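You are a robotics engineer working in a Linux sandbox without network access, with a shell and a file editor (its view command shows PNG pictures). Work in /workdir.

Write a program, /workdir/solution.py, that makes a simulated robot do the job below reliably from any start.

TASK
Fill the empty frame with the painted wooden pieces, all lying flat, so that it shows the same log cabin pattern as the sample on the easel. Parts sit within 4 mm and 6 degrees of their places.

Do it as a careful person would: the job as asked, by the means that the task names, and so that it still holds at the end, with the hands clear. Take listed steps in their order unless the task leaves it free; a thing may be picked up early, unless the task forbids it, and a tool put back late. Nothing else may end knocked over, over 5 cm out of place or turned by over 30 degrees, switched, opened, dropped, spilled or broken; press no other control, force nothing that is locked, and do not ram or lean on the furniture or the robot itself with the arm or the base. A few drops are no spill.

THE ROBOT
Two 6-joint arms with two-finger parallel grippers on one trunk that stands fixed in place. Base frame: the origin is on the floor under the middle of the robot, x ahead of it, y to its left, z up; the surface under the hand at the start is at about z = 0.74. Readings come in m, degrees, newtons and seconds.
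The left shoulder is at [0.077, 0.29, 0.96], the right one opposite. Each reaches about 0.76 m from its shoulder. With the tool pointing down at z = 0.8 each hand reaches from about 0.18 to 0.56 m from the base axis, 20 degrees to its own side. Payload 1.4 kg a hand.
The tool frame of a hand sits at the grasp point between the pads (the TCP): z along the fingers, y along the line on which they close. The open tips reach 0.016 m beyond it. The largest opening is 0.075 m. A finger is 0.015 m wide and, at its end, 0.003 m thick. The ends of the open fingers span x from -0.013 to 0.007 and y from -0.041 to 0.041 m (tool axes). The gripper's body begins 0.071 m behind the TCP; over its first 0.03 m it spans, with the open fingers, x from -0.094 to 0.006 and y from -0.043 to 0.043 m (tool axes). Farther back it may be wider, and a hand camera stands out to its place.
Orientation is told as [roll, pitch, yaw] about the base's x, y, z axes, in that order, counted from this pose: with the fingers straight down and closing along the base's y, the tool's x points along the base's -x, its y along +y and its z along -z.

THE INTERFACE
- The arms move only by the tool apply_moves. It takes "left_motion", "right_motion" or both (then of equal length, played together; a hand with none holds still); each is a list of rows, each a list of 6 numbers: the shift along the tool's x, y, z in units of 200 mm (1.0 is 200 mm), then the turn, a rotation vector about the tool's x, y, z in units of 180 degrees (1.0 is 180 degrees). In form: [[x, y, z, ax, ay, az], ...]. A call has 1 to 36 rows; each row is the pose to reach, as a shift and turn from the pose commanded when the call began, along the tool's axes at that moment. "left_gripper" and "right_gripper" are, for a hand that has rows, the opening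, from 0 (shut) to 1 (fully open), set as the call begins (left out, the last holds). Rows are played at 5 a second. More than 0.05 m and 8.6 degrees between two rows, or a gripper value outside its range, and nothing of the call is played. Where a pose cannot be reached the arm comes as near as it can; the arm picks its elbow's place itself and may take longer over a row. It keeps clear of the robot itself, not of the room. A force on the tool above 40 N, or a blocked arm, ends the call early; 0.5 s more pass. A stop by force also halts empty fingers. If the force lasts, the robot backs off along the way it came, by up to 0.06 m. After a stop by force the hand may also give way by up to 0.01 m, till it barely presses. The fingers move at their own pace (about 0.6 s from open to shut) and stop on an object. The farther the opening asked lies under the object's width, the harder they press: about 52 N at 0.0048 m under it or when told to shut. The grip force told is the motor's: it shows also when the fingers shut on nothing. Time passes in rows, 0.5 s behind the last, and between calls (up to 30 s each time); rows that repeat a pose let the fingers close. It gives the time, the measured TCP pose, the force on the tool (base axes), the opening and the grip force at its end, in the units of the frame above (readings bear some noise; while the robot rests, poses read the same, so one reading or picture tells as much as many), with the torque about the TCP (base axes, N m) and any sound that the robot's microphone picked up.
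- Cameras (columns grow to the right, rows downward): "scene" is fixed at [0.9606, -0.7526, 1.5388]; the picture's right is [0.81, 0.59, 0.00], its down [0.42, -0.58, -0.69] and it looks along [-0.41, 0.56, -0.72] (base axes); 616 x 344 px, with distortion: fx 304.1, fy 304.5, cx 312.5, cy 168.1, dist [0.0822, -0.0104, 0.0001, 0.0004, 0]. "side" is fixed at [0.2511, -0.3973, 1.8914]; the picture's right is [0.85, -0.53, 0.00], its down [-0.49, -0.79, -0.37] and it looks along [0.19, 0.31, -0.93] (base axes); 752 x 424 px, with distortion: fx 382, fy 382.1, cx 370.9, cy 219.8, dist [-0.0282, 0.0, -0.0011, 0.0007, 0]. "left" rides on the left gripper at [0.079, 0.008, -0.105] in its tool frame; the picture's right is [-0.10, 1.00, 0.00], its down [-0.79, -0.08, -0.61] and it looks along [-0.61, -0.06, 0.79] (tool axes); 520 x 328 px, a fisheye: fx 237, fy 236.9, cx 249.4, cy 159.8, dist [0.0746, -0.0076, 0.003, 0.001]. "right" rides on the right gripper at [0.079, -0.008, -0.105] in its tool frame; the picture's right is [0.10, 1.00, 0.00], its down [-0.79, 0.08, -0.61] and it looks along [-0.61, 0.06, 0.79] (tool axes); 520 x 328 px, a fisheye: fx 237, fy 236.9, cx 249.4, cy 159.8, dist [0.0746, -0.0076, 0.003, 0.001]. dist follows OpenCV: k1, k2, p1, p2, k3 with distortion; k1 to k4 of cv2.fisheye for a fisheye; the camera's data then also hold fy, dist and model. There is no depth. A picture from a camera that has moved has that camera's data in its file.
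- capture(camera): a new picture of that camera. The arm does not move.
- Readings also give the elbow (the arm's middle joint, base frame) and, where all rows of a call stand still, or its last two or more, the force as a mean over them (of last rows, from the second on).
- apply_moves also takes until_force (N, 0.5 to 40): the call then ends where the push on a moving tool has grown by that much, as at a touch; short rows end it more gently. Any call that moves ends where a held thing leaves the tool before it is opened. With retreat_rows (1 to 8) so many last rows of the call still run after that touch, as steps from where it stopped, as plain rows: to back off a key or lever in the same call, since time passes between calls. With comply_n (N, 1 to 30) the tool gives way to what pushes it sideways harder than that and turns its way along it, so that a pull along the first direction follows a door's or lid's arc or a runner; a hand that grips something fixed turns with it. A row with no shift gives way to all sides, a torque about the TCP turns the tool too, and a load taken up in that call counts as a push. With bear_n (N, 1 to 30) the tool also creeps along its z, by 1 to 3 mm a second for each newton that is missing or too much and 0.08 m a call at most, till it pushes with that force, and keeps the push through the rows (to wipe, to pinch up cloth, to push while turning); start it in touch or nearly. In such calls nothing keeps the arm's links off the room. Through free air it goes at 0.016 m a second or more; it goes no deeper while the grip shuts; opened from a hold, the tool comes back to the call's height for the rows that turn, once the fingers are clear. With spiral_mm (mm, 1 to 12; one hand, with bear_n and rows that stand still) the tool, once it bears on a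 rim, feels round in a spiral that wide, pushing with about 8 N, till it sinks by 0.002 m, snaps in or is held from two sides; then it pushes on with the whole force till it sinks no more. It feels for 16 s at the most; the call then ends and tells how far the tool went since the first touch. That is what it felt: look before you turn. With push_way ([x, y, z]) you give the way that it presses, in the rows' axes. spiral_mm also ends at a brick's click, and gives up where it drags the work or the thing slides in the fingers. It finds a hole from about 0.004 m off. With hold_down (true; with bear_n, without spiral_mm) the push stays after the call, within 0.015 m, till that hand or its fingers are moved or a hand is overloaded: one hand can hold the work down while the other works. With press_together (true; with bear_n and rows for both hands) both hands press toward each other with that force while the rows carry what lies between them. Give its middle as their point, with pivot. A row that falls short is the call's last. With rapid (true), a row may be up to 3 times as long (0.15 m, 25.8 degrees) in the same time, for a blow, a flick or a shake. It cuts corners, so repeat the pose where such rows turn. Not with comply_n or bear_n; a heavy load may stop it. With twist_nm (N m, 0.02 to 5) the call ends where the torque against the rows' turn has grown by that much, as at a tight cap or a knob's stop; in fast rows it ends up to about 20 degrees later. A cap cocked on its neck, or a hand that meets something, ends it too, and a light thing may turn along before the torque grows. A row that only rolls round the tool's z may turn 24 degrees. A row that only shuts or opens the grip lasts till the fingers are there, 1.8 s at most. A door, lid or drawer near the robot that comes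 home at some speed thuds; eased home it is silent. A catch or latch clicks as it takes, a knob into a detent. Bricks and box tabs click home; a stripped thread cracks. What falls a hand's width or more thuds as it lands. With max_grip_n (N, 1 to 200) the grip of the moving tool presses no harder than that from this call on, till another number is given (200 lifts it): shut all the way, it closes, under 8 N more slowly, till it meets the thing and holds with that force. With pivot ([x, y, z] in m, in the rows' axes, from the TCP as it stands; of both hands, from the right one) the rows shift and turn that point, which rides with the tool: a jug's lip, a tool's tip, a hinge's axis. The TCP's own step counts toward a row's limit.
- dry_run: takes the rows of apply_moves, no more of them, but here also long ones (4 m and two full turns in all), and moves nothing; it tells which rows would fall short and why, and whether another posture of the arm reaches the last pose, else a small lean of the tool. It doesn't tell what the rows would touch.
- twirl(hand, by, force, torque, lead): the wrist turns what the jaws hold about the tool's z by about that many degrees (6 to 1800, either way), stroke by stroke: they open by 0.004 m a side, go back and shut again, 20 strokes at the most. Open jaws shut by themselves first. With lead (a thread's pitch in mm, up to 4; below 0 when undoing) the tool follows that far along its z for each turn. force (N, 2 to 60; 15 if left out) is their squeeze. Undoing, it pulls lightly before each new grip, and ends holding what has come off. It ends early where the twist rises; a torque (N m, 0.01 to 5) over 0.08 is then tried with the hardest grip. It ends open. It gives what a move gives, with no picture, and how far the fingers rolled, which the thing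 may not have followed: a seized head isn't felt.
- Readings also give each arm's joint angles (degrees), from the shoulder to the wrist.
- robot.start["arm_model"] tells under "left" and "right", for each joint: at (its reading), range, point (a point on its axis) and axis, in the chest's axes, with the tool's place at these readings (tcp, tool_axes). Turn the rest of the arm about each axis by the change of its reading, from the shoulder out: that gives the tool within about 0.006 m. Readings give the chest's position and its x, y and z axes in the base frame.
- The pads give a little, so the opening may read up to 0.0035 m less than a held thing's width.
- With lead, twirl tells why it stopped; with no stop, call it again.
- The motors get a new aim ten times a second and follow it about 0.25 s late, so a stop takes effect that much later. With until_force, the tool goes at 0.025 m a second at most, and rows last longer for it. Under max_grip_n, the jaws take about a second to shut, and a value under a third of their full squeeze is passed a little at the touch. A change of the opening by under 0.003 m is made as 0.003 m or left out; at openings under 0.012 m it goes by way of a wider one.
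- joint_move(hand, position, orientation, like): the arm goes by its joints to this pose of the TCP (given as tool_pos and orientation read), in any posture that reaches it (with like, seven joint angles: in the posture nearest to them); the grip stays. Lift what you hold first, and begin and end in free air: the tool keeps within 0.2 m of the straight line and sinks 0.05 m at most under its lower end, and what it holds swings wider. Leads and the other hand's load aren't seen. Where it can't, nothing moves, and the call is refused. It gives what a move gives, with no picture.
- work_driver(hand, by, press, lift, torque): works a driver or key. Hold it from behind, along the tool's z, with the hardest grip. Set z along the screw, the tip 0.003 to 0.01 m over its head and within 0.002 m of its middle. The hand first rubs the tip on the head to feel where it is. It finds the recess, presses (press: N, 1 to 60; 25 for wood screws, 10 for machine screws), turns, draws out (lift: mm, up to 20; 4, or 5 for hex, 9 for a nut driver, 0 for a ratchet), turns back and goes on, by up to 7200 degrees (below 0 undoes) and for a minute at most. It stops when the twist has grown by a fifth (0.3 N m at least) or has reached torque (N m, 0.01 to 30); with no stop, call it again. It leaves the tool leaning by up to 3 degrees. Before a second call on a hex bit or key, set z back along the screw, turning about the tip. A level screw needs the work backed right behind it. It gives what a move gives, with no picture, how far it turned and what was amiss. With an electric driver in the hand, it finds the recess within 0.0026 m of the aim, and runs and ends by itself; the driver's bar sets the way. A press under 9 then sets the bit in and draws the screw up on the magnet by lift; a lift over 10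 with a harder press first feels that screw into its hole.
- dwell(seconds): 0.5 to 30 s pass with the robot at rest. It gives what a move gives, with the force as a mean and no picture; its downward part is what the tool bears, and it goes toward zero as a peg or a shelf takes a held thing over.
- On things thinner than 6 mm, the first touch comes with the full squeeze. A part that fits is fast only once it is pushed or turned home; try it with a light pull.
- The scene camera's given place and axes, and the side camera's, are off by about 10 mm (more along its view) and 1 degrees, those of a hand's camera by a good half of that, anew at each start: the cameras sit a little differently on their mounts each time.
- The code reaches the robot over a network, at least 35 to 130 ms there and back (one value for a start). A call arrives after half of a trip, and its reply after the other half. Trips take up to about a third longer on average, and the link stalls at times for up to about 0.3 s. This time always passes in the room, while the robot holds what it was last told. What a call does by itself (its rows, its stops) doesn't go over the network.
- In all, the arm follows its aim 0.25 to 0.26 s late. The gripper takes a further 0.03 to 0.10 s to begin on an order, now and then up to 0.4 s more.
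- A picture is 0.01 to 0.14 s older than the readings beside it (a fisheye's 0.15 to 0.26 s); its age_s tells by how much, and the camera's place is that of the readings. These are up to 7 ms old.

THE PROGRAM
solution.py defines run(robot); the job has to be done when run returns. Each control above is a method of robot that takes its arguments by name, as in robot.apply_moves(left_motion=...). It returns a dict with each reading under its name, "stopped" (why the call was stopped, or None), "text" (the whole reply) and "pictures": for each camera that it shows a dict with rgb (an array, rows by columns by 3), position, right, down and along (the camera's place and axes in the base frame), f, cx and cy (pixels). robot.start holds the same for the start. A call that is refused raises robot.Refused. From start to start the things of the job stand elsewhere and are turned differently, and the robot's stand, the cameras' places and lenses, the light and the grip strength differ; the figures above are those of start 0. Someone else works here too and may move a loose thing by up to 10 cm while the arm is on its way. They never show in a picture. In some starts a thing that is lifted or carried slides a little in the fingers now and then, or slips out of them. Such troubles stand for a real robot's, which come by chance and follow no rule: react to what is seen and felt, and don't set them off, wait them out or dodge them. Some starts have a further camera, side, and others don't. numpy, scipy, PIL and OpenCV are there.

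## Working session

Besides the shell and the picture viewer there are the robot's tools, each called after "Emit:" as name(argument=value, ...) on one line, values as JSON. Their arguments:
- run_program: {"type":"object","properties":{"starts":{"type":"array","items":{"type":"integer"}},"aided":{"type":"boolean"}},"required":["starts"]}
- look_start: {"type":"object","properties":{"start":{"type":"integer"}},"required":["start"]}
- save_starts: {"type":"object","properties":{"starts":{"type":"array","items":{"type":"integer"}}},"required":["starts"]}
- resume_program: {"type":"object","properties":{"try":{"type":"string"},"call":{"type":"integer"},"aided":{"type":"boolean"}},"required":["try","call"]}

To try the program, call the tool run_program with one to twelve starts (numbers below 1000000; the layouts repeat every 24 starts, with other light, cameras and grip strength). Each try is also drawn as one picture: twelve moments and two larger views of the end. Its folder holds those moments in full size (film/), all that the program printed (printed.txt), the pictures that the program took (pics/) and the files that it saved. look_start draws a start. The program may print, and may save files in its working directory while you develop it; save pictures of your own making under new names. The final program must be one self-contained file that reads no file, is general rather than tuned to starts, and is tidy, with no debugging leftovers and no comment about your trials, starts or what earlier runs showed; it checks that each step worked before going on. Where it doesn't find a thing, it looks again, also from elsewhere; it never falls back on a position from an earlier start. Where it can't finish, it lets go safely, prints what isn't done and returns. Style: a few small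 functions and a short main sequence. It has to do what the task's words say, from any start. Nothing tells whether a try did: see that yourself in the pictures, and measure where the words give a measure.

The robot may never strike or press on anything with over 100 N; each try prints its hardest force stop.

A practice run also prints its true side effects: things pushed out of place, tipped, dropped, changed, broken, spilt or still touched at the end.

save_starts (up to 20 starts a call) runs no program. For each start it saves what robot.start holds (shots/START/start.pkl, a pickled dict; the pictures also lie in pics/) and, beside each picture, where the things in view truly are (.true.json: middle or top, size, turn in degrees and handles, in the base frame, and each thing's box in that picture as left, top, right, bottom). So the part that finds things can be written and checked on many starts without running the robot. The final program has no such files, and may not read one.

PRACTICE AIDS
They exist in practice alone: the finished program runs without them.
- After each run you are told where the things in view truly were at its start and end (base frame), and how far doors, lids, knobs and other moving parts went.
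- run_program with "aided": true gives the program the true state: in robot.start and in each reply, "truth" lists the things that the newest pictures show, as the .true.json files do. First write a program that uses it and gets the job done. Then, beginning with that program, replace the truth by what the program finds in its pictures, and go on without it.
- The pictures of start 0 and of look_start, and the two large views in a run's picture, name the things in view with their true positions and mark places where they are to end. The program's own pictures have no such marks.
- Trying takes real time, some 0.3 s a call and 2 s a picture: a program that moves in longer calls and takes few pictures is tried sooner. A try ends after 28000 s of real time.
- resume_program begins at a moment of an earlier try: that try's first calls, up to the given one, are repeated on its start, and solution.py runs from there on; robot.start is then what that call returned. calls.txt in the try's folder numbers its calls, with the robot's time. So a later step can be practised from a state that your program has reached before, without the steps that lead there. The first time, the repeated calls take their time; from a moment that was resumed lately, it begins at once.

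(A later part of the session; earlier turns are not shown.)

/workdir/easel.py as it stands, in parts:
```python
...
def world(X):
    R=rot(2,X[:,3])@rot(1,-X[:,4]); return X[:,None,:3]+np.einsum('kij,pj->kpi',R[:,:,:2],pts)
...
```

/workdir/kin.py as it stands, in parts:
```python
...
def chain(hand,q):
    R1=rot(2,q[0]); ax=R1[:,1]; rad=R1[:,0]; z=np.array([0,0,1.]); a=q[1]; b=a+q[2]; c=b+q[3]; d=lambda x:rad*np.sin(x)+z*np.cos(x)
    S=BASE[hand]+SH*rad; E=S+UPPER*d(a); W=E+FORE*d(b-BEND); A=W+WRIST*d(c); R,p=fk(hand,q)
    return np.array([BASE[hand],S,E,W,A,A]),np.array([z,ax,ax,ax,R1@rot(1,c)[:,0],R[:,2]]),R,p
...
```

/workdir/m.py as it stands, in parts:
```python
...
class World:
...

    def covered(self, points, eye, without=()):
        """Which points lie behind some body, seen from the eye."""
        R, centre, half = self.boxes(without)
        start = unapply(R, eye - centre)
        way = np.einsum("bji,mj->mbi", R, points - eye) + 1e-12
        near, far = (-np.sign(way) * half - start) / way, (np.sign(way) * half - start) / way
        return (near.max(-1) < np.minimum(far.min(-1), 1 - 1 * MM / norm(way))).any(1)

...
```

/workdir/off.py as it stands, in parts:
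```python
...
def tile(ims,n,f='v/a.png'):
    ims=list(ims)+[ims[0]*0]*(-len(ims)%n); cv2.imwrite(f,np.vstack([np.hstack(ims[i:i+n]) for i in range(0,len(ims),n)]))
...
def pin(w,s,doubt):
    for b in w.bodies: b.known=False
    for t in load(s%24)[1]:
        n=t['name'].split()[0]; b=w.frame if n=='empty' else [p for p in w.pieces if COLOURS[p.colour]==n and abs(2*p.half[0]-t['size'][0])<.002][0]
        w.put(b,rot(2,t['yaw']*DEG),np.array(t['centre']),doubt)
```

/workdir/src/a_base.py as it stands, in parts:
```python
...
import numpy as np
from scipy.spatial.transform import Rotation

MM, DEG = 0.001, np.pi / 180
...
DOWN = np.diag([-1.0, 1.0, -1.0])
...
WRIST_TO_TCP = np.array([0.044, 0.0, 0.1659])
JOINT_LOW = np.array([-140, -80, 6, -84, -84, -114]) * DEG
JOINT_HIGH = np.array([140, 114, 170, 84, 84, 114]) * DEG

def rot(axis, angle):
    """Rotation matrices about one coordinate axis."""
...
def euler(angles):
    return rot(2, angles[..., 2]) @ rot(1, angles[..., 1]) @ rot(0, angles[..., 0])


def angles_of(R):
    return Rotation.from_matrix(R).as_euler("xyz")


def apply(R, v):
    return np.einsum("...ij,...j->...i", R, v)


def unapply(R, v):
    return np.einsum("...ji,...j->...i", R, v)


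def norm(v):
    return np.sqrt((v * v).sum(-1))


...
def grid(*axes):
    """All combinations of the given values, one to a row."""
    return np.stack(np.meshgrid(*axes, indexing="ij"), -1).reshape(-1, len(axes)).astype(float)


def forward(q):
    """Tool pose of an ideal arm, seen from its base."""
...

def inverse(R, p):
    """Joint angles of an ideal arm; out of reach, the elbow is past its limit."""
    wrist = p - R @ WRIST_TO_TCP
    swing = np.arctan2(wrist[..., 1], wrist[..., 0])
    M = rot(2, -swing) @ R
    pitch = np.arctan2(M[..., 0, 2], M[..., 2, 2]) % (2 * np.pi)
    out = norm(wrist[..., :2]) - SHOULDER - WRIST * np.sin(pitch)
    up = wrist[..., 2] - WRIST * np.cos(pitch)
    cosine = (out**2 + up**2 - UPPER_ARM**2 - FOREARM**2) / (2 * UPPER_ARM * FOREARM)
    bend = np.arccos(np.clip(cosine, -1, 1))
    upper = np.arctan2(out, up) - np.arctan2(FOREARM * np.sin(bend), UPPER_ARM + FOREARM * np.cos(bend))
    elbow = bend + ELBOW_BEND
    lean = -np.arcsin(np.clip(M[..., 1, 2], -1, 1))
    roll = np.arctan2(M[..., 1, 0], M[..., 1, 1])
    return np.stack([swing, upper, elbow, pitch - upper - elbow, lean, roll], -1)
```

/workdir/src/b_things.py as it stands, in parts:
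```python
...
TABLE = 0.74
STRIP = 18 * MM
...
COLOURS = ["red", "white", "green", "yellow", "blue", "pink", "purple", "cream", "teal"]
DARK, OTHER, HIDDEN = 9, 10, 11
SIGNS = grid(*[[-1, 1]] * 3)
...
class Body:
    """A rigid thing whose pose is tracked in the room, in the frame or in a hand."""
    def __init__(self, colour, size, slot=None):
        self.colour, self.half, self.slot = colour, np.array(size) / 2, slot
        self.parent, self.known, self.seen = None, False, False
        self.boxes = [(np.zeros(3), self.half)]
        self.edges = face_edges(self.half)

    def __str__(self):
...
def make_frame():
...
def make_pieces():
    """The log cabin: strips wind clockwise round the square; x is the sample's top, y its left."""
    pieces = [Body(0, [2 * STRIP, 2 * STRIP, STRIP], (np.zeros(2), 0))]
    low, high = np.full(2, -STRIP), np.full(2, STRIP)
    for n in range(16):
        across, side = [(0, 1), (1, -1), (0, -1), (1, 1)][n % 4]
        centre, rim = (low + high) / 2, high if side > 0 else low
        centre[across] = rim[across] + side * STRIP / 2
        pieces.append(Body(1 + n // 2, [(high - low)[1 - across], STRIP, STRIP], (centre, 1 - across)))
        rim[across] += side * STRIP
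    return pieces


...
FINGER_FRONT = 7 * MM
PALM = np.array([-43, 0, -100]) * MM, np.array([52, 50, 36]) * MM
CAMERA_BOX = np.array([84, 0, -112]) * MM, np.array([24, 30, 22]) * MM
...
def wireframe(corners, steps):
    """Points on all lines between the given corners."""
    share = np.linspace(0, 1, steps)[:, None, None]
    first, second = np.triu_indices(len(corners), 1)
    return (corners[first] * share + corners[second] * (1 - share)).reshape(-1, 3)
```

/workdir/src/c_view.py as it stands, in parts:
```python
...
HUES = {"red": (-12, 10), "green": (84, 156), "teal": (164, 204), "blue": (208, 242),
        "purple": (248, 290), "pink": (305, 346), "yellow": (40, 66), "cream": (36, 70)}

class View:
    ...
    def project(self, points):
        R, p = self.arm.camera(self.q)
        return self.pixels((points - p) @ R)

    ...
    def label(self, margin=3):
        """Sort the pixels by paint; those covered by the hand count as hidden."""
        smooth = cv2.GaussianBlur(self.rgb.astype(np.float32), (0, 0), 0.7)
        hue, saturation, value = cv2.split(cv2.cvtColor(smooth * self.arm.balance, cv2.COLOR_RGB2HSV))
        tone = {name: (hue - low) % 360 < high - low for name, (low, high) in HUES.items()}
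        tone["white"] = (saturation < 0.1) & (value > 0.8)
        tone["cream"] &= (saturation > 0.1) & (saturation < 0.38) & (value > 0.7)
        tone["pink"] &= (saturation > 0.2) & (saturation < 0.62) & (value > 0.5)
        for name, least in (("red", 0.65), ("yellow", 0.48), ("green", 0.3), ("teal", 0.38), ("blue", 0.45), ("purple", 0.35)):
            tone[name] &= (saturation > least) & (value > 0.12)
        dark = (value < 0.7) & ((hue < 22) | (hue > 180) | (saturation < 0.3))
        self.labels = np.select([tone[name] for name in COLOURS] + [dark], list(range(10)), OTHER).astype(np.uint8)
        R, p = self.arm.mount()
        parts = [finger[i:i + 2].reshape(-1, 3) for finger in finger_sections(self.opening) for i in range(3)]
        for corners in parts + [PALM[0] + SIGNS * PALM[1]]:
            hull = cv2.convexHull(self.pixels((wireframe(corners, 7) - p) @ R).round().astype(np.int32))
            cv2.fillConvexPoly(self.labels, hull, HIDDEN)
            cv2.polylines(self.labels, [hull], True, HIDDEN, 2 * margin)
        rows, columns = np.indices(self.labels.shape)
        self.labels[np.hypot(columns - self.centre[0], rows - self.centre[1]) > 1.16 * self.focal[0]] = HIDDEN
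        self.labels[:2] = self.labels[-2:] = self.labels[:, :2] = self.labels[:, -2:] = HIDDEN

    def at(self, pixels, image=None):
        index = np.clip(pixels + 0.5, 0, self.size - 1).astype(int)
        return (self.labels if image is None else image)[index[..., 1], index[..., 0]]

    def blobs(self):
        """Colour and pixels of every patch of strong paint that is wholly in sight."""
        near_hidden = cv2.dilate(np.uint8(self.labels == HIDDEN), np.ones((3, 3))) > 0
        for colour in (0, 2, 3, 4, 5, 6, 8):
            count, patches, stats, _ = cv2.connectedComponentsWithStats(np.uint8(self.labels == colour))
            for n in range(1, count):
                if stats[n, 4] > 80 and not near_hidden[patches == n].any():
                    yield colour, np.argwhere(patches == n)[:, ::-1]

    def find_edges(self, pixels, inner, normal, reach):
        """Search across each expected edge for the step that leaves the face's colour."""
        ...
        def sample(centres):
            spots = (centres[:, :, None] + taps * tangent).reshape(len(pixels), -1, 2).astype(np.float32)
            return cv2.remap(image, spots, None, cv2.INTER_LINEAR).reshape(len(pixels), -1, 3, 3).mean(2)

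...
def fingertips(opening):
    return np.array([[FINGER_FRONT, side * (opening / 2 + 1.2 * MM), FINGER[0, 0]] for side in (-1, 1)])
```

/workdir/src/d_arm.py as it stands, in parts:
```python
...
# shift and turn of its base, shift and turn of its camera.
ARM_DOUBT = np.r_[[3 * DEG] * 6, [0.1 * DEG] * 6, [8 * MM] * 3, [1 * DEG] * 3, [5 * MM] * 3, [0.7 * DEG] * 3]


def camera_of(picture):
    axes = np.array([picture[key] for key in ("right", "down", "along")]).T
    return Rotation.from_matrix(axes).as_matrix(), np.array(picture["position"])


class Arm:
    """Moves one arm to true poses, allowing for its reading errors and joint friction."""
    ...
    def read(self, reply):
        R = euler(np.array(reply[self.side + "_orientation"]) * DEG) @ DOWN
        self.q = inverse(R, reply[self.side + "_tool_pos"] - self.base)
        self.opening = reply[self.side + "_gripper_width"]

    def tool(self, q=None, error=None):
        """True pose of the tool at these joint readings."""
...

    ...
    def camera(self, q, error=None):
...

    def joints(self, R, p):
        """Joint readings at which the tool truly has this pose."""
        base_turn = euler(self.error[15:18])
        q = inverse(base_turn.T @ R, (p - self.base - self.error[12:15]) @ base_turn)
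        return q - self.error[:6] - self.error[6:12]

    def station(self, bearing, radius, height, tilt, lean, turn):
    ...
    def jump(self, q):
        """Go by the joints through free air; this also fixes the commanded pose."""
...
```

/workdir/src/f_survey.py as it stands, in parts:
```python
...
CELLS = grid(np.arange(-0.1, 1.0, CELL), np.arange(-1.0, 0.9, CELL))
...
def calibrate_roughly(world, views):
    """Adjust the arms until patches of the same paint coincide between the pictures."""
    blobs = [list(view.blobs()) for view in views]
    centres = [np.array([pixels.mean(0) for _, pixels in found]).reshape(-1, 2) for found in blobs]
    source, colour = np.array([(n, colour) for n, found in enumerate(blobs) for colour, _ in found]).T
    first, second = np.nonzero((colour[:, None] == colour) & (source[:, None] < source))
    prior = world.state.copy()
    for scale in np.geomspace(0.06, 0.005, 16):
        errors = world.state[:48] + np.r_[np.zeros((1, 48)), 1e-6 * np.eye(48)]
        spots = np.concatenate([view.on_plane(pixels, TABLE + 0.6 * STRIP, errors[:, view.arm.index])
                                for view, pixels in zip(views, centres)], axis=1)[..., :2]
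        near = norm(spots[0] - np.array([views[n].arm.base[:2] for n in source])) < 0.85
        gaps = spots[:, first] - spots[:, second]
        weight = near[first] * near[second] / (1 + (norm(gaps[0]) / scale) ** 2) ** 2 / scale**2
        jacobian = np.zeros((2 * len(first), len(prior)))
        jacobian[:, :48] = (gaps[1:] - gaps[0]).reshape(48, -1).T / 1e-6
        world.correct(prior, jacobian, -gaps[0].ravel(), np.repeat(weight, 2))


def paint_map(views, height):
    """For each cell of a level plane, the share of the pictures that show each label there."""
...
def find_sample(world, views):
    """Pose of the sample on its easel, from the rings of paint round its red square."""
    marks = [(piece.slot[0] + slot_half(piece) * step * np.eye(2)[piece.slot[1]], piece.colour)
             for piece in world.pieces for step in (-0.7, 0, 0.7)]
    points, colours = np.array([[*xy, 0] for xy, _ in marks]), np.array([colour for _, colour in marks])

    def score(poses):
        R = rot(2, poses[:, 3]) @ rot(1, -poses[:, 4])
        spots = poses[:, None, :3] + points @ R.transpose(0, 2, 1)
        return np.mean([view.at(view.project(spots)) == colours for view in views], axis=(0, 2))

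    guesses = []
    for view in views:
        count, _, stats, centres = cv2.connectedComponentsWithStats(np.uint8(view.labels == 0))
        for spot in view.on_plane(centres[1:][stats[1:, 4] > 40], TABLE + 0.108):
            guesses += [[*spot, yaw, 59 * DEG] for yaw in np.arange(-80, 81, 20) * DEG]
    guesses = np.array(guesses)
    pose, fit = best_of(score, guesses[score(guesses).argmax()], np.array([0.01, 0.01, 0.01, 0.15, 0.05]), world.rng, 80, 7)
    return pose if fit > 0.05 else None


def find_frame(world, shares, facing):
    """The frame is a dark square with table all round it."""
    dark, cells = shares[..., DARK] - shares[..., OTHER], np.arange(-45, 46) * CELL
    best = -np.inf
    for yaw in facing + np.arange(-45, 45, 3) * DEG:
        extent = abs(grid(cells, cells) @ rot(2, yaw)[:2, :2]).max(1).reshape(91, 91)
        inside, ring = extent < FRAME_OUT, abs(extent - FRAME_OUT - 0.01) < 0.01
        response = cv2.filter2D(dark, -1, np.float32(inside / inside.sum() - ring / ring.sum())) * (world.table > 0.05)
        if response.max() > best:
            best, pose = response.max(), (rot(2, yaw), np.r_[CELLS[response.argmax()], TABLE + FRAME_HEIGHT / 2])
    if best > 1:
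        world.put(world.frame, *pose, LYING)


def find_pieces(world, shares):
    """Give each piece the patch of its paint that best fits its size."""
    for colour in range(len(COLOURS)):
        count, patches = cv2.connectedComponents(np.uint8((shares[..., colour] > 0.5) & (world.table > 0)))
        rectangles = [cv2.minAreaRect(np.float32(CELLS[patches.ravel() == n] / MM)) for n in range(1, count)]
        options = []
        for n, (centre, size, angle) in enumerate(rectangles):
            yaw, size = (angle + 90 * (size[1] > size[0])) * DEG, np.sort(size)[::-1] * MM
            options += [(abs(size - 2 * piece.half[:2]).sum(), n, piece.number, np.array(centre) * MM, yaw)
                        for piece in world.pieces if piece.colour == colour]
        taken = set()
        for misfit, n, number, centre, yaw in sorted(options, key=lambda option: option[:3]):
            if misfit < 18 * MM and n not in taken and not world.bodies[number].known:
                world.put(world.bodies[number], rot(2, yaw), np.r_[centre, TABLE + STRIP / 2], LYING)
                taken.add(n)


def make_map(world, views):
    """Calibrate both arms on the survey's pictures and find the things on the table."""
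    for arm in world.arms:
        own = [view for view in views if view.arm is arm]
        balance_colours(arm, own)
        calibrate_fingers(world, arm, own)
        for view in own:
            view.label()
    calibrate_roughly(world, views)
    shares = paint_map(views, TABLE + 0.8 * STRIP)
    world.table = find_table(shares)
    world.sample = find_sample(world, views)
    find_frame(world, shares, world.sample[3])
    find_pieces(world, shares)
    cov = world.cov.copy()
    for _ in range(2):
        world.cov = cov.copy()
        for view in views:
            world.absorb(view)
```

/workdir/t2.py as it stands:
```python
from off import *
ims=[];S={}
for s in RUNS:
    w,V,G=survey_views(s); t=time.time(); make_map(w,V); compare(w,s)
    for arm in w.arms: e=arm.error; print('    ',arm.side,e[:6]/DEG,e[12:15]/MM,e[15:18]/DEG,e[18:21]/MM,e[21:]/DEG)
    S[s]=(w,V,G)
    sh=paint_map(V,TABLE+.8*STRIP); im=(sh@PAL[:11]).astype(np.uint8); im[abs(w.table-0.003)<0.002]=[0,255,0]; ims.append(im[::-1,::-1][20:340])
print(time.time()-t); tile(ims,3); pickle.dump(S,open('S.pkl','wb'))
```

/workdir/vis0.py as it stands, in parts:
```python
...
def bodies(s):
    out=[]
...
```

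View /workdir/v/a.png

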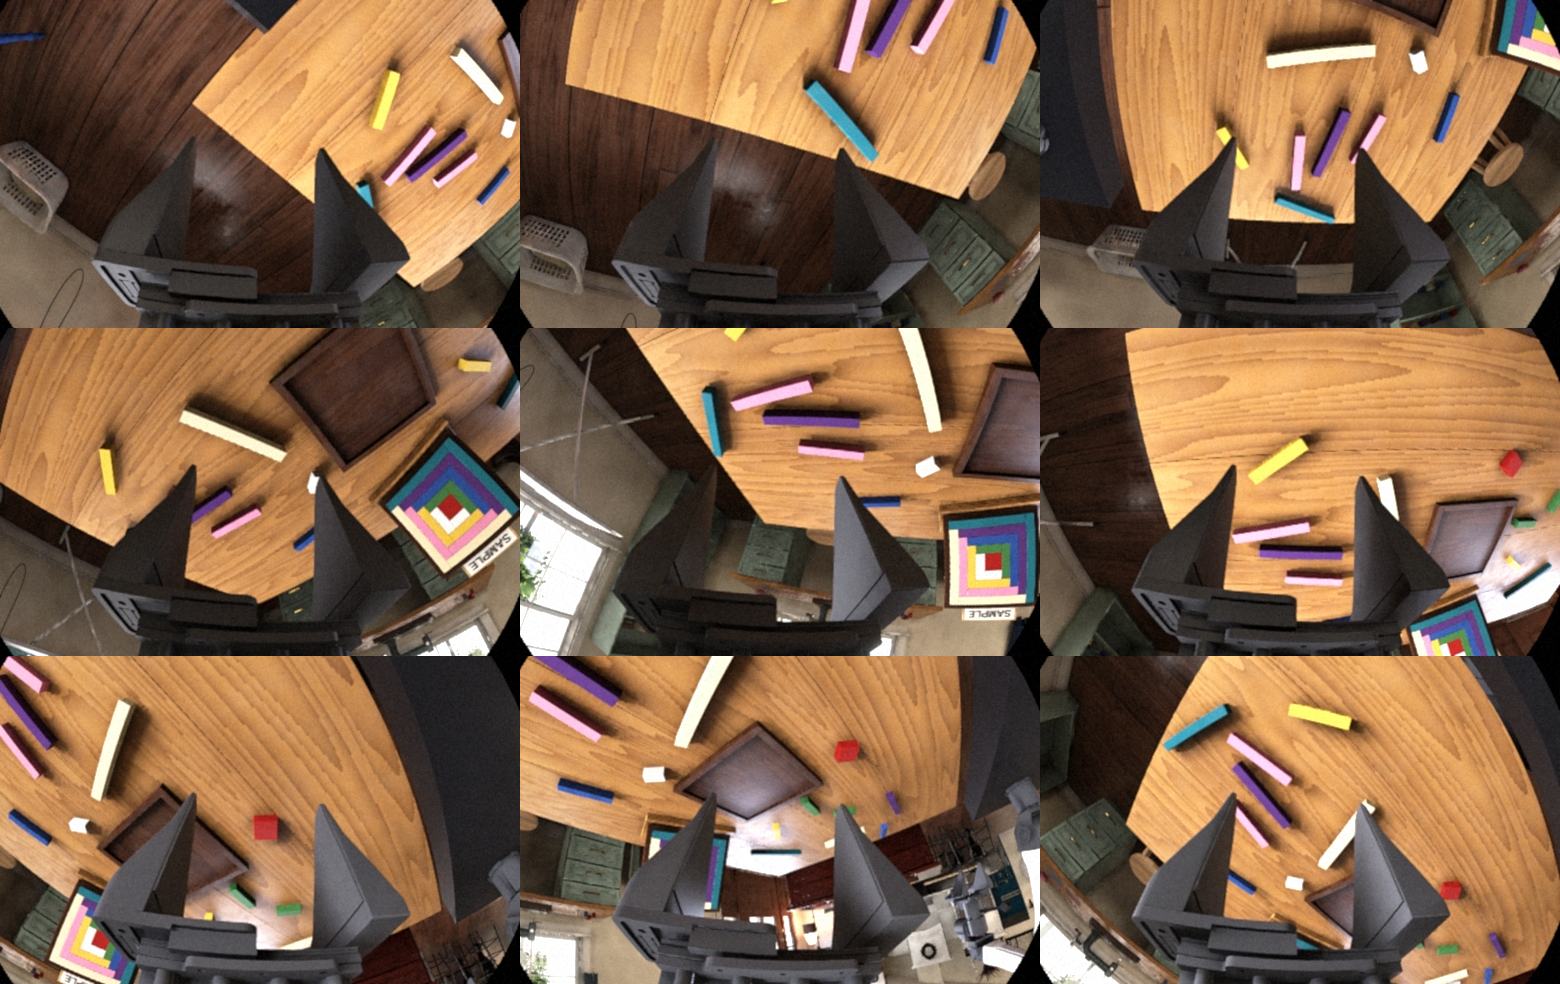

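```bash
cd /workdir; df -h . | tail -1; cp -r src src_old1; python - <<'E'
import re
def sub(f,a,b,n=1):
    s=open(f).read(); assert s.count(a)>=1,(f,a); open(f,'w').write(s.replace(a,b) if n==0 else s.replace(a,b,n))
A='src/a_base.py'
sub(A,"JOINT_LOW = np.array([-140, -80, 6, -84, -84, -114]) * DEG","JOINT_LOW = np.array([-100, -80, 32, -84, -84, -114]) * DEG")
sub(A,"JOINT_HIGH = np.array([140, 114, 170, 84, 84, 114]) * DEG","JOINT_HIGH = np.array([100, 114, 150, 84, 84, 114]) * DEG")
sub(A,"bend = np.arccos(np.clip(cosine, -1, 1))","bend = np.arccos(np.clip(cosine, -1, straightest))")
sub(A,'''def inverse(R, p):
    """Joint angles of an ideal arm; out of reach, the elbow is past its limit."""''','''def inverse(R, p, straightest=1.0):
    """Joint angles of an ideal arm; out of reach, its elbow is as straight as allowed."""''')
sub(A,'''def norm(v):''','''def chain(*poses):
    """Compose poses, each a pair of axes and position told in the axes of the one before."""
    R, p = poses[0]
    for turn, shift in poses[1:]:
        R, p = R @ turn, p + apply(R, shift)
    return R, p


def invert(pose):
    return np.swapaxes(pose[0], -1, -2), -unapply(*pose)


def shifted(pose, shift):
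    return pose[0], pose[1] + shift


def norm(v):''')
B='src/b_things.py'
sub(B,'''DARK, OTHER, HIDDEN = 9, 10, 11''','''RED, WHITE, CREAM, DARK, OTHER, HIDDEN = 0, 1, 7, 9, 10, 11''')
sub(B,'''        self.colour, self.half, self.slot = colour, np.array(size) / 2, slot
        self.parent, self.known, self.seen = None, False, False
''','''        self.colour, self.half, self.slot = colour, np.array(size) / 2, slot
        self.paint = WHITE if colour == CREAM else colour
        self.parent, self.known, self.seen = None, False, False
        self.flips = rot(2, np.arange(0, 360, 90 if size[0] == size[1] else 180) * DEG)
''')
sub(B,"pieces = [Body(0, [2 *","pieces = [Body(RED, [2 *")
open(B,'a').write('''
def hand_points(opening):
    """Points all over the hand, and how far each should stay from things."""
    fingers = [np.linspace(finger[n], finger[n + 1], steps).reshape(-1, 3)
               for finger in finger_sections(opening) for n, steps in enumerate((7, 4))]
    lattice = grid(*[np.linspace(-1, 1, 4)] * 3)
    body = [centre + lattice[abs(lattice).max(1) == 1] * half for centre, half in (PALM, CAMERA_BOX)]
    fingers, body = np.concatenate(fingers), np.concatenate(body)
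    return np.r_[fingers, body], np.r_[np.zeros(len(fingers)), np.full(len(body), 4 * MM)]


''')
s=open(B).read().replace("reshape(-1, 3)\n\n\n\ndef hand","reshape(-1, 3)\n\n\ndef hand"); open(B,'w').write(s)
C='src/c_view.py'
sub(C,'''"purple": (248, 290), "pink": (305, 346), "yellow": (40, 66), "cream": (36, 70)}''','''"purple": (248, 290), "pink": (292, 346), "yellow": (40, 72)}''')
sub(C,'''        tone["white"] = (saturation < 0.1) & (value > 0.8)
        tone["cream"] &= (saturation > 0.1) & (saturation < 0.38) & (value > 0.7)
        tone["pink"] &= (saturation > 0.2) & (saturation < 0.62) & (value > 0.5)
        for name, least in (("red", 0.65), ("yellow", 0.48),''','''        tone["white"] = tone["cream"] = (value > 0.8) & (saturation < np.where(tone["yellow"], 0.3, 0.1))
        tone["pink"] &= (saturation > 0.12) & (saturation < 0.62) & (value > 0.6)
        for name, least in (("red", 0.65), ("yellow", 0.4),''')
sub(C,'''    def blobs(self):
        """Colour and pixels of every patch of strong paint that is wholly in sight."""
        near_hidden = cv2.dilate(np.uint8(self.labels == HIDDEN), np.ones((3, 3))) > 0
        for colour in (0, 2, 3, 4, 5, 6, 8):
            count, patches, stats, _ = cv2.connectedComponentsWithStats(np.uint8(self.labels == colour))
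            for n in range(1, count):
                if stats[n, 4] > 80 and not near_hidden[patches == n].any():
                    yield colour, np.argwhere(patches == n)[:, ::-1]
''','''    def patches(self, paint, labels=None):
        """The pixels of every patch of this paint that is wholly in sight."""
        near_hidden = cv2.dilate(np.uint8(self.labels == HIDDEN), np.ones((3, 3))) > 0
        count, patches, stats, _ = cv2.connectedComponentsWithStats(np.uint8((self.labels if labels is None else labels) == paint))
        return [np.argwhere(patches == n)[:, ::-1] for n in range(1, count)
                if stats[n, 4] > 80 and not near_hidden[patches == n].any()]
''')
sub(C,"return np.array([[FINGER_FRONT, side *","return np.array([[FINGER_FRONT / 2, side *")
D='src/d_arm.py'
sub(D,'''        q = inverse(base_turn.T @ R, (p - self.base - self.error[12:15]) @ base_turn)
        return q - self.error[:6] - self.error[6:12]
''','''        q = inverse(base_turn.T @ R, (p - self.base - self.error[12:15]) @ base_turn, np.cos(17 * DEG))
        return q - self.error[:6] - self.error[6:12]

    def leeway(self, R, p):
        """How far the joints are from their limits at these poses."""
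        q = self.joints(R, p)
        q[..., 2] += min(self.error[2] + self.error[8], 0)
        return np.minimum(q - JOINT_LOW, JOINT_HIGH - q).min(-1)
''')
s=open(D).read().rstrip()+'''

    def play(self, aims, opening=None):
        """Command these joint angles in turn; tells whether the arm got through."""
        path = [self.aim]
        for aim in aims:
            (R0, p0), (R, p) = forward(path[-1]), forward(aim)
            steps = max(norm(p - p0) / 0.042, Rotation.from_matrix(R0.T @ R).magnitude() / (7.5 * DEG))
            path.extend(np.linspace(path[-1], aim, int(steps) + 2)[1:])
        grip = {} if opening is None else {self.side + "_gripper": float(np.clip(opening / WIDEST, 0, 1))}
        for first in range(1, len(path), 36):
            part = np.array(path[first:first + 36])
            turn, shift = chain(invert(forward(self.aim)), forward(part))
            rows = np.c_[shift / 0.2, Rotation.from_matrix(turn).as_rotvec() / np.pi]
            reply = self.robot.apply_moves(**{self.side + "_motion": rows.tolist()}, **grip)
            self.read(reply)
            self.aim = part[-1]
            if reply["stopped"] or abs(self.q - self.aim).max() > 6 * DEG:
                self.jump(self.joints(*shifted(self.tool(), 0.015 * Z)))
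                return False
        return True

    def glide(self, pose, opening=None, speed=0.08, free=True):
        """Move straight to a true pose, leading each joint by its friction; free moves refine that lead."""
        R, p = self.tool()
        turn = Rotation.from_matrix(R.T @ pose[0]).as_rotvec()
        count = 3 + int(5 * max(norm(pose[1] - p) / speed, norm(turn) / (20 * DEG)))
        share = np.sin(np.linspace(0, np.pi / 2, count + 1))[:, None]
        q = self.joints(R @ Rotation.from_rotvec(share * turn).as_matrix(), p + share * (pose[1] - p))
        way = np.tanh(np.diff(q, axis=0) / np.diff(share, axis=0) / (0.1 * DEG))
        aims = q[1:] + self.friction * way - self.sag
        done = self.play([*aims, aims[-1]], opening)
        if done and free:
            miss = np.clip(self.q - q[-1], -0.4 * DEG, 0.4 * DEG) * (abs(q[-1] - q[0]) > 0.5 * DEG)
            self.friction -= 0.15 * miss * way[-1]
            self.sag += 0.1 * miss
        return done

    def grip(self, opening):
        self.play([self.q - self.sag] * 3, opening)


'''
s=s.replace('''ARM_DOUBT = np''','''ARM_DOUBT = np''').replace("\n\n\ndef camera_of","\nWIDEST = 75 * MM\n\n\ndef camera_of"); open(D,'w').write(s)
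E
cat > src/e_world.py <<'E'
# ---------------------------------------------------------------- tracking

# How far a body may be from its estimate: x, y, z, roll, pitch and yaw.
LYING = np.array([4 * MM, 4 * MM, 0.1 * MM, 0.1 * DEG, 0.1 * DEG, 4 * DEG])
LOOSE = np.array([3 * MM, 3 * MM, 3 * MM, 6 * DEG, 3 * DEG, 3 * DEG])
HELD = np.array([3 * MM, 0.3 * MM, 1.5 * MM, 0.5 * DEG, 2 * DEG, 0.3 * DEG])


def best_of(score, mean, spread, rng, count=120, rounds=4):
    """Maximise a score by drawing ever closer round the best guesses."""
    for _ in range(rounds):
        guesses = mean + spread * rng.normal(size=(count, len(mean)))
        guesses[0] = mean
        scores = score(guesses)
        best = guesses[np.argsort(-scores, kind="stable")[:8]]
        mean, spread = best[0], 0.3 * spread + 0.7 * best.std(0)
    return mean, scores.max()


class World:
    """Kalman filter over the arms' errors and the poses of the frame and the pieces."""

    def __init__(self, robot):
        self.robot, self.rng = robot, np.random.default_rng(0)
        self.frame, self.pieces = make_frame(), make_pieces()
        self.bodies = [self.frame] + self.pieces
        self.state = np.zeros(48 + 6 * len(self.bodies))
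        self.cov = np.diag(np.r_[ARM_DOUBT, ARM_DOUBT, np.tile(LYING, len(self.bodies))] ** 2)
        self.arms = [Arm(robot, side, self.state[n:n + 24]) for side, n in (("right", 0), ("left", 24))]
        for n, arm in enumerate(self.arms):
            arm.index = 24 * n + np.arange(24)
        for n, body in enumerate(self.bodies):
            body.number, body.index = n, 48 + 6 * n + np.arange(6)
        self.edges = np.concatenate([body.edges for body in self.bodies])
        self.owner = np.concatenate([[body.number] * len(body.edges) for body in self.bodies])
        self.easel, self.table = [], None

    def origin(self, parent, state=None):
        """The axes that a body's pose is told in."""
        state = self.state if state is None else state
        if parent is None:
            return np.eye(3), np.zeros(3)
        if parent is self.frame:
            return self.pose(parent, state)
        R, p = parent.tool(error=state[..., parent.index])
        return R @ DOWN, p

    def local(self, body, state=None):
        state = self.state if state is None else state
        return euler(state[..., body.index[3:]]), state[..., body.index[:3]]

    def pose(self, body, state=None):
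        return chain(self.origin(body.parent, state), self.local(body, state))

    def put(self, body, pose, doubt, parent=None):
        """Start tracking a body afresh from this pose."""
        R, p = chain(invert(self.origin(parent)), pose)
        body.parent, body.known, body.play = parent, True, doubt
        self.state[body.index] = np.r_[p, angles_of(R)]
        self.cov[body.index] = self.cov[:, body.index] = 0
        self.stir(body, doubt)

    def stir(self, body, doubt):
        self.cov[body.index, body.index] += doubt**2

    def seated(self):
        return [piece for piece in self.pieces if piece.parent is self.frame]

    def boxes(self, without=()):
        """Axes, centre and half size of every box that the known things consist of."""
        return self.easel + [(R, p + R @ centre, half) for body in self.bodies if body.known and body not in without
                             for R, p in [self.pose(body)] for centre, half in body.boxes]

    def covered(self, points, eye):
        """Which points lie behind something, seen from the eye."""
        R, centre, half = map(np.array, zip(*self.boxes()))
        start = unapply(R, eye - centre)
        way = np.einsum("bji,mj->mbi", R, points - eye) + 1e-12
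        near, far = (-np.sign(way) * half - start) / way, (np.sign(way) * half - start) / way
        return ((near.max(-1) < np.minimum(far.min(-1), 1 - 1 * MM / norm(way))) & (far.min(-1) > 0)).any(1)

    def match(self, view, body, poses, labels):
        """How well each pose explains the paint in the picture, and how much of the body it shows."""
        eye_R, eye = view.arm.camera(view.q)
        R, p = chain(self.origin(body.parent), (euler(poses[:, 3:]), poses[:, :3]))
        local_eye = unapply(R, eye - p)
        point, _, outward, normal, extra = body.edges[body.edges[:, 3, 2] > 0].transpose(1, 0, 2)
        side_shown = local_eye @ outward.T > (point * outward).sum(1)
        outside = point + 3 * MM * outward - 2 * body.half * normal * side_shown[..., None]
        inside, paint = point - 3 * MM * outward, np.full(len(point), body.paint)
        share = extra[:, 0] / extra[:, 0].sum()
        counts = share * ((point * outward).sum(1) > 0)
        if body is self.frame:
            for piece in self.seated():
                marks = chain(self.local(piece), (np.eye(3), (np.linspace(-0.8, 0.8, 6)[:, None] * X + Z) * piece.half))[1]
                inside, paint, share = np.r_[inside, marks], np.r_[paint, [piece.paint] * 6], np.r_[share, [0.02] * 6]
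        within, beyond = (view.at(view.pixels((points - local_eye[:, None]) @ (R.transpose(0, 2, 1) @ eye_R)), labels)
                          for points in (inside, outside))
        shown = (within != HIDDEN) @ share
        return 2 * (within == paint) @ share - shown - (beyond == body.paint) @ counts, shown

    def labels_without(self, view, pieces):
        """The picture's labels with these pieces painted out."""
        labels = view.labels.copy()
        for piece in pieces:
            R, p = self.pose(piece)
            hull = cv2.convexHull(view.project(p + wireframe(SIGNS * piece.half, 7) @ R.T).round().astype(np.int32))
            cv2.fillConvexPoly(labels, hull, HIDDEN)
        return labels

    def refine(self, view, body, labels, mean, spread):
        """The pose near this one that best explains the paint, its score and how much is shown."""
        pose, _ = best_of(lambda poses: self.match(view, body, poses, labels)[0]
                          - 0.02 * norm((poses - mean) / spread), mean, spread, self.rng)
        score, shown = self.match(view, body, pose[None], labels)
        return pose, score[0], shown[0]

    def track(self, view, body):
        """Follow a body by its paint; tells whether the picture shows it."""
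        way, mean = view.arm.camera(view.q)[1] - self.pose(body)[1], self.state[body.index]
        if norm(way) > 0.55 or way[2] < 0.3 * norm(way):
            return False
        labels = self.labels_without(view, [piece for piece in self.pieces if piece is not body and piece.known
                                            and (piece.paint == body.paint or piece.parent is view.arm)])
        score, shown = (value[0] for value in self.match(view, body, mean[None], labels))
        if shown < 0.25 or score > 0.8 * shown:
            return shown >= 0.25
        spread = np.sqrt(self.cov[body.index, body.index]) + body.play
        pose, better, shown = self.refine(view, body, labels, mean, spread)
        if better < 0.5 * max(shown, 0.4):
            return False
        if better > score + 0.15:
            self.stir(body, abs(pose - mean) * (shown > 0.5))
            self.state[body.index] = pose
        return True

    def edge_pixels(self, view, states, rows, points):
        eye_R, eye = view.arm.camera(view.q, states[:, view.arm.index])
        pixels = np.zeros((len(states), len(rows), 2))
        for number in np.unique(self.owner[rows]):
            R, p = self.pose(self.bodies[number], states)
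            mine = self.owner[rows] == number
            pixels[:, mine] = view.pixels((points[mine] @ R.transpose(0, 2, 1) + (p - eye)[:, None]) @ eye_R)
        return pixels

    def edges_in_sight(self, view, bodies):
        """Edge samples of these bodies that the camera sees."""
        rows, eye = [], view.arm.camera(view.q)[1]
        for body in bodies:
            R, p = self.pose(body)
            point, _, outward, normal, extra = body.edges.transpose(1, 0, 2)
            rim, inner = p + point @ R.T, p + (point - outward * extra[:, 1:2]) @ R.T
            good = (((eye - rim) * (normal @ R.T)).sum(1) > 0) & (view.at(view.project(rim)) != HIDDEN)
            good &= view.at(view.project(inner)) != HIDDEN
            good[good] = ~self.covered(inner[good], eye) & ~self.covered(rim[good], eye)
            rows.append(np.flatnonzero(self.owner == body.number)[good])
        return np.concatenate(rows)

    def correct(self, prior, jacobian, residual, weight):
        """One Gauss-Newton step of the filter; gives the covariance that results."""
        weighted = jacobian.T * weight
        cov = np.linalg.solve(np.eye(len(prior)) + self.cov @ weighted @ jacobian, self.cov)
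        self.state[:] = prior + cov @ (weighted @ (residual + jacobian @ (self.state - prior)))
        return (cov + cov.T) / 2

    def align(self, view, bodies, prior, reaches=(6, 4, 3, 2, 2)):
        """Fit the state to the edges in the picture; notes in each body how well it fits."""
        rows = self.edges_in_sight(view, bodies)
        if len(rows) < 8:
            return
        point, tangent, outward, _, extra = self.edges[rows].transpose(1, 0, 2)
        moves = np.zeros((37, len(prior)))
        moves[1 + np.arange(30), np.r_[view.arm.index, self.frame.index]] = 1e-6
        moves[31:, self.pieces[0].index[0]:] = 1e-6 * np.tile(np.eye(6), len(self.pieces))
        own_columns = 48 + 6 * self.owner[rows, None] + np.arange(6)
        for reach in reaches:
            pixels = self.edge_pixels(view, self.state + moves, rows, point)
            inner, ahead = (self.edge_pixels(view, self.state[None], rows, points)[0]
                            for points in (point - outward * extra[:, 1:2], point + 1e-4 * tangent))
            normal = (ahead - pixels[0])[:, ::-1] * [1, -1]
            normal /= norm(normal)[:, None]
            room = ((pixels[0] - inner) * normal).sum(1)
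            normal *= np.where(room < 0, -1, 1)[:, None]
            found, strength = view.find_edges(pixels[0], inner, normal, reach)
            slopes = ((pixels[1:] - pixels[0]) * normal).sum(2).T / 1e-6
            jacobian = np.zeros((len(rows), len(prior)))
            jacobian[np.arange(len(rows))[:, None], own_columns] = slopes[:, 30:]
            jacobian[:, np.r_[view.arm.index, self.frame.index]] = slopes[:, :30]
            offset, start = ((found - pixels[0]) * normal).sum(1) + 0.2, self.state.copy()
            usable = (abs(room) > 1.8) & (strength > 4)
            for _ in range(3):
                residual = offset - jacobian @ (self.state - start)
                weight = 3 * usable * extra[:, 0] * np.minimum(strength / 20, 1) / (1 + (residual / (0.3 * reach)) ** 2)
                cov = self.correct(prior, jacobian, residual, weight)
        self.cov = cov
        for body in bodies:
            mine = (self.owner[rows] == body.number) & (abs(room) > 1.8)
            body.fit = (usable & (abs(residual) < 1))[mine].sum() / (mine.sum() + 3)

    def absorb(self, view):
        """Bring the filter up to date with one picture."""
        arm = view.arm
        passing, keep = arm.index[6:12], np.exp(-abs(view.q - arm.q_seen) / (15 * DEG))
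        self.state[passing] *= keep
        self.cov[passing] *= keep[:, None]
        self.cov[:, passing] *= keep
        self.cov[passing, passing] += (1 - keep**2) * ARM_DOUBT[6:12] ** 2
        arm.q_seen, prior = view.q, self.state.copy()
        view.label()
        for body in self.bodies:
            body.seen, body.fit = body.known and self.track(view, body), 0.0
        if any(body.seen for body in self.bodies):
            self.align(view, [body for body in self.bodies if body.seen], prior)


E
python - <<'E'
def sub(f,a,b,n=1):
    s=open(f).read(); assert s.count(a)>=1,(f,a); open(f,'w').write(s.replace(a,b,n))
F='/workdir/src/f_survey.py'
sub(F,"blobs = [list(view.blobs()) for view in views]","blobs = [[(paint, pixels) for paint in range(DARK) if paint != WHITE for pixels in view.patches(paint)] for view in views]")
sub(F,"piece.slot[1]], piece.colour)","piece.slot[1]], piece.paint)")
sub(F,"world.put(world.frame, *pose, LYING)","world.put(world.frame, pose, LYING)")
s=open(F).read(); i=s.index("def find_pieces"); j=s.index("def make_map")
s=s[:i]+'''def rectangle(points):
    """Centre, yaw, length and width of the least rectangle round some points of the table."""
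    centre, size, angle = cv2.minAreaRect(np.float32(points[:, :2] / MM))
    return np.r_[np.array(centre) * MM, (angle + 90 * (size[1] > size[0])) * DEG, max(size) * MM, min(size) * MM]


def find_pieces(world, shares):
    """Share out the patches of each paint among the pieces by their sizes."""
    for paint in {piece.paint for piece in world.pieces}:
        count, patches = cv2.connectedComponents(np.uint8((shares[..., paint] > 0.5) & (world.table > 0)))
        found = np.array([rectangle(CELLS[patches.ravel() == n]) for n in range(1, count)]).reshape(-1, 5)
        found = found[world.clearance(np.c_[found[:, :2], np.full(len(found), TABLE + 0.05)][:, None], boxes=world.easel) > 0.01]
        pieces = [piece for piece in world.pieces if piece.paint == paint]
        misfit = np.array([norm((found[:, 3:] - 2 * piece.half[:2]) * [1, 0.7]) for piece in pieces])
        for row, column in zip(*linear_sum_assignment(np.minimum(misfit, 22 * MM) ** 2)):
            if misfit[row, column] < 22 * MM:
                world.put(pieces[row], (rot(2, found[column, 2]), np.r_[found[column, :2], TABLE + STRIP / 2]), LYING)


def easel_boxes(sample):
    """The leaning board, and the ledge that it stands on."""
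    level, foot = rot(2, sample[3]), np.r_[sample[:2], TABLE]
    board = level @ rot(1, -sample[4])
    return [(board, sample[:3] + board @ [0.015, 0, -0.015], np.array([0.135, 0.112, 0.022])),
            (level, foot + level @ [0.01, 0, 0], np.array([0.085, 0.112, 0.025]))]


'''+s[j:]
s=s.replace('''    world.sample = find_sample(world, views)
''','''    world.sample = find_sample(world, views)
    world.easel = easel_boxes(world.sample)
''').replace("paint_map(views, TABLE + 0.8 * STRIP)","paint_map(views, TABLE + 0.9 * STRIP)")
open(F,'w').write(s)
sub('/workdir/src/a_base.py',"from scipy.spatial","from scipy.optimize import linear_sum_assignment\nfrom scipy.spatial")
sub('/workdir/src/e_world.py','''    def covered(self''','''    def clearance(self, points, margins=0.0, boxes=None):
        """For each set of points, its least distance from the boxes."""
        least = np.full(points.shape[:-2], 1.0)
        middle = points.mean(-2)
        span = norm(points - middle[..., None, :]).max(-1)
        for R, centre, half in boxes:
            near = norm(middle - centre) < span + norm(half) + 0.04
            gaps = abs((points[near] - centre) @ R) - half
            gaps = norm(np.maximum(gaps, 0)) + np.minimum(gaps.max(-1), 0)
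            least[near] = np.minimum(least[near], (gaps - margins).min(-1))
        return least

    def covered(self''')
sub('/workdir/off.py',"w.put(b,rot(2,t['yaw']*DEG),np.array(t['centre']),doubt)","w.put(b,(rot(2,t['yaw']*DEG),np.array(t['centre'])),doubt)")
E
python t2.py
```

```text
/dev/vda        252G  2.4G   79G   3% /
0 missing ['cream0.162'] [] shift [-14.81 -13.09] rot -1.70 err med 0.9 max 1.9 frame 0.4 yaw rms 0.41 scale 0.0027 sample [ 0.85 -0.11  0.84] [-4. 71.]
     right [-1.69  0.99 -0.98  4.1  -1.57  4.4 ] [-8.62 -5.27 -8.21] [-0.17 -0.74 -0.27] [-3.78  9.51 -3.35] [-0.04  0.05  0.44]
     left [-1.51  0.92 -2.11  0.79  1.58  2.1 ] [-9.87  3.21 -9.33] [ 0.05 -0.64  0.01] [-0.51  0.4  -6.74] [-0.09 -1.11  0.12]
2 missing [] [] shift [-10.13   0.59] rot 0.26 err med 0.5 max 1.6 frame 0.8 yaw rms 0.55 scale -0.0012 sample [0.74 0.14 0.85] [-9. 66.]
     right [ 0.31  1.07 -1.    1.94 -0.1  -3.76] [-4.18  1.68 -9.47] [-0.13 -1.22 -0.08] [-3.12 12.77 -6.28] [0.09 0.   0.06]
     left [-0.87  0.19 -0.69  2.31 -2.16 -2.77] [ -3.87   0.06 -10.24] [-0.28 -0.65  0.36] [ 2.67  0.58 -6.48] [ 0.04 -0.09 -0.52]
6 missing [] [] shift [-5.18  6.14] rot 0.51 err med 0.9 max 2.5 frame 0.3 yaw rms 0.42 scale 0.0030 sample [ 0.79 -0.02  0.85] [-2. 60.]
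     right [ 1.1   0.79 -1.1   0.18  1.08  3.11] [-5.37 -2.18 -5.23] [ 0.04 -0.58 -0.05] [4.08 0.03 2.61] [-0.1  -0.66 -0.62]
     left [ 0.35  1.24 -1.26  1.46  0.33  2.55] [-5.6   0.4  -7.02] [ 0.28 -0.99  0.13] [ 9.4   1.54 -6.05] [-0.27 -0.97 -0.47]
9 missing ['pink0.126'] [] shift [-15.96   2.01] rot 0.35 err med 0.9 max 1.6 frame 0.0 yaw rms 0.51 scale 0.0021 sample [0.78 0.03 0.85] [17. 57.]
     right [ 0.5   0.09 -0.66  3.42  0.34 -1.46] [-1.96  1.52 -9.03] [-0.22 -0.25 -0.3 ] [ 3.93 -3.96 -1.81] [ 0.59 -0.11 -0.1 ]
     left [-0.39  1.64 -1.05  3.09 -1.07  0.02] [-9.26  0.46 -7.62] [-0.39 -1.17  0.15] [-12.36  -4.76   4.12] [ 0.17 -0.35 -0.06]
13 missing ['cream0.162'] [] shift [ 2.67 -0.79] rot -0.31 err med 0.7 max 2.5 frame 0.0 yaw rms 0.90 scale 0.0009 sample [ 0.7  -0.08  0.84] [ 1. 60.]
     right [-0.46  0.69 -0.5  -0.78 -1.8   0.73] [-4.   -2.67 -5.97] [ 0.01 -0.98 -0.07] [ 3.2  -0.19 -6.41] [-0.25 -0.52  0.41]
     left [-0.15  0.78 -1.29 -1.78  0.38 -0.77] [-6.46  1.78 -6.55] [ 0.37 -0.53 -0.01] [  5.24   4.15 -10.95] [-0.04  0.11  0.04]
15 missing [] [] shift [2.83 5.33] rot 0.41 err med 0.7 max 664.7 frame 0.6 yaw rms 4.75 scale -0.1123 sample [ 0.59 -0.62  0.85] [-52.  62.]
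     right [ 0.28  0.1  -1.13  0.18 -1.53  0.95] [-2.55  0.16 -8.36] [-0.13 -0.33 -0.03] [14.25  3.21 -9.55] [ 0.61 -0.29 -0.25]
     left [ 0.7  -0.86 -0.47 -0.76  1.8   1.12] [-7.17 11.51 -4.23] [ 0.03 -0.01  0.04] [-3.36 -1.21  0.46] [-0.23  0.44  0.19]
20 missing [] [] shift [-13.84   4.69] rot 0.57 err med 1.3 max 2.3 frame 1.3 yaw rms 0.42 scale 0.0027 sample [0.81 0.01 0.85] [-2. 60.]
     right [ 1.29  0.41 -0.91  3.01  0.18  2.97] [-2.19 -6.06 -8.3 ] [ 0.11 -0.38 -0.09] [-2.2   5.5  -2.85] [ 0.37 -0.08  0.18]
     left [ 0.77  0.51 -1.47  5.3   1.87 -3.97] [ -0.64   4.87 -14.38] [ 0.26 -0.82  0.16] [-1.65  4.12  3.96] [-0.25 -0.12  0.04]
23 missing [] [] shift [-9.47 11.91] rot 1.58 err med 1.1 max 20.5 frame 0.5 yaw rms 0.43 scale -0.0008 sample [ 0.76 -0.12  0.85] [-1. 59.]
     right [ 2.52  0.34  0.19 -0.43  2.22  3.56] [-2.81 -4.27 -5.55] [ 0.23 -0.85  0.04] [ 3.3   2.61 -6.57] [ 0.52 -0.3  -0.51]
     left [ 0.73  0.84 -0.83  3.9  -1.42  0.66] [ -5.82   1.85 -12.13] [-0.19 -1.15  0.09] [ 2.9   4.1  -8.16] [-0.39 -0.13 -0.37]
6.424285173416138
```

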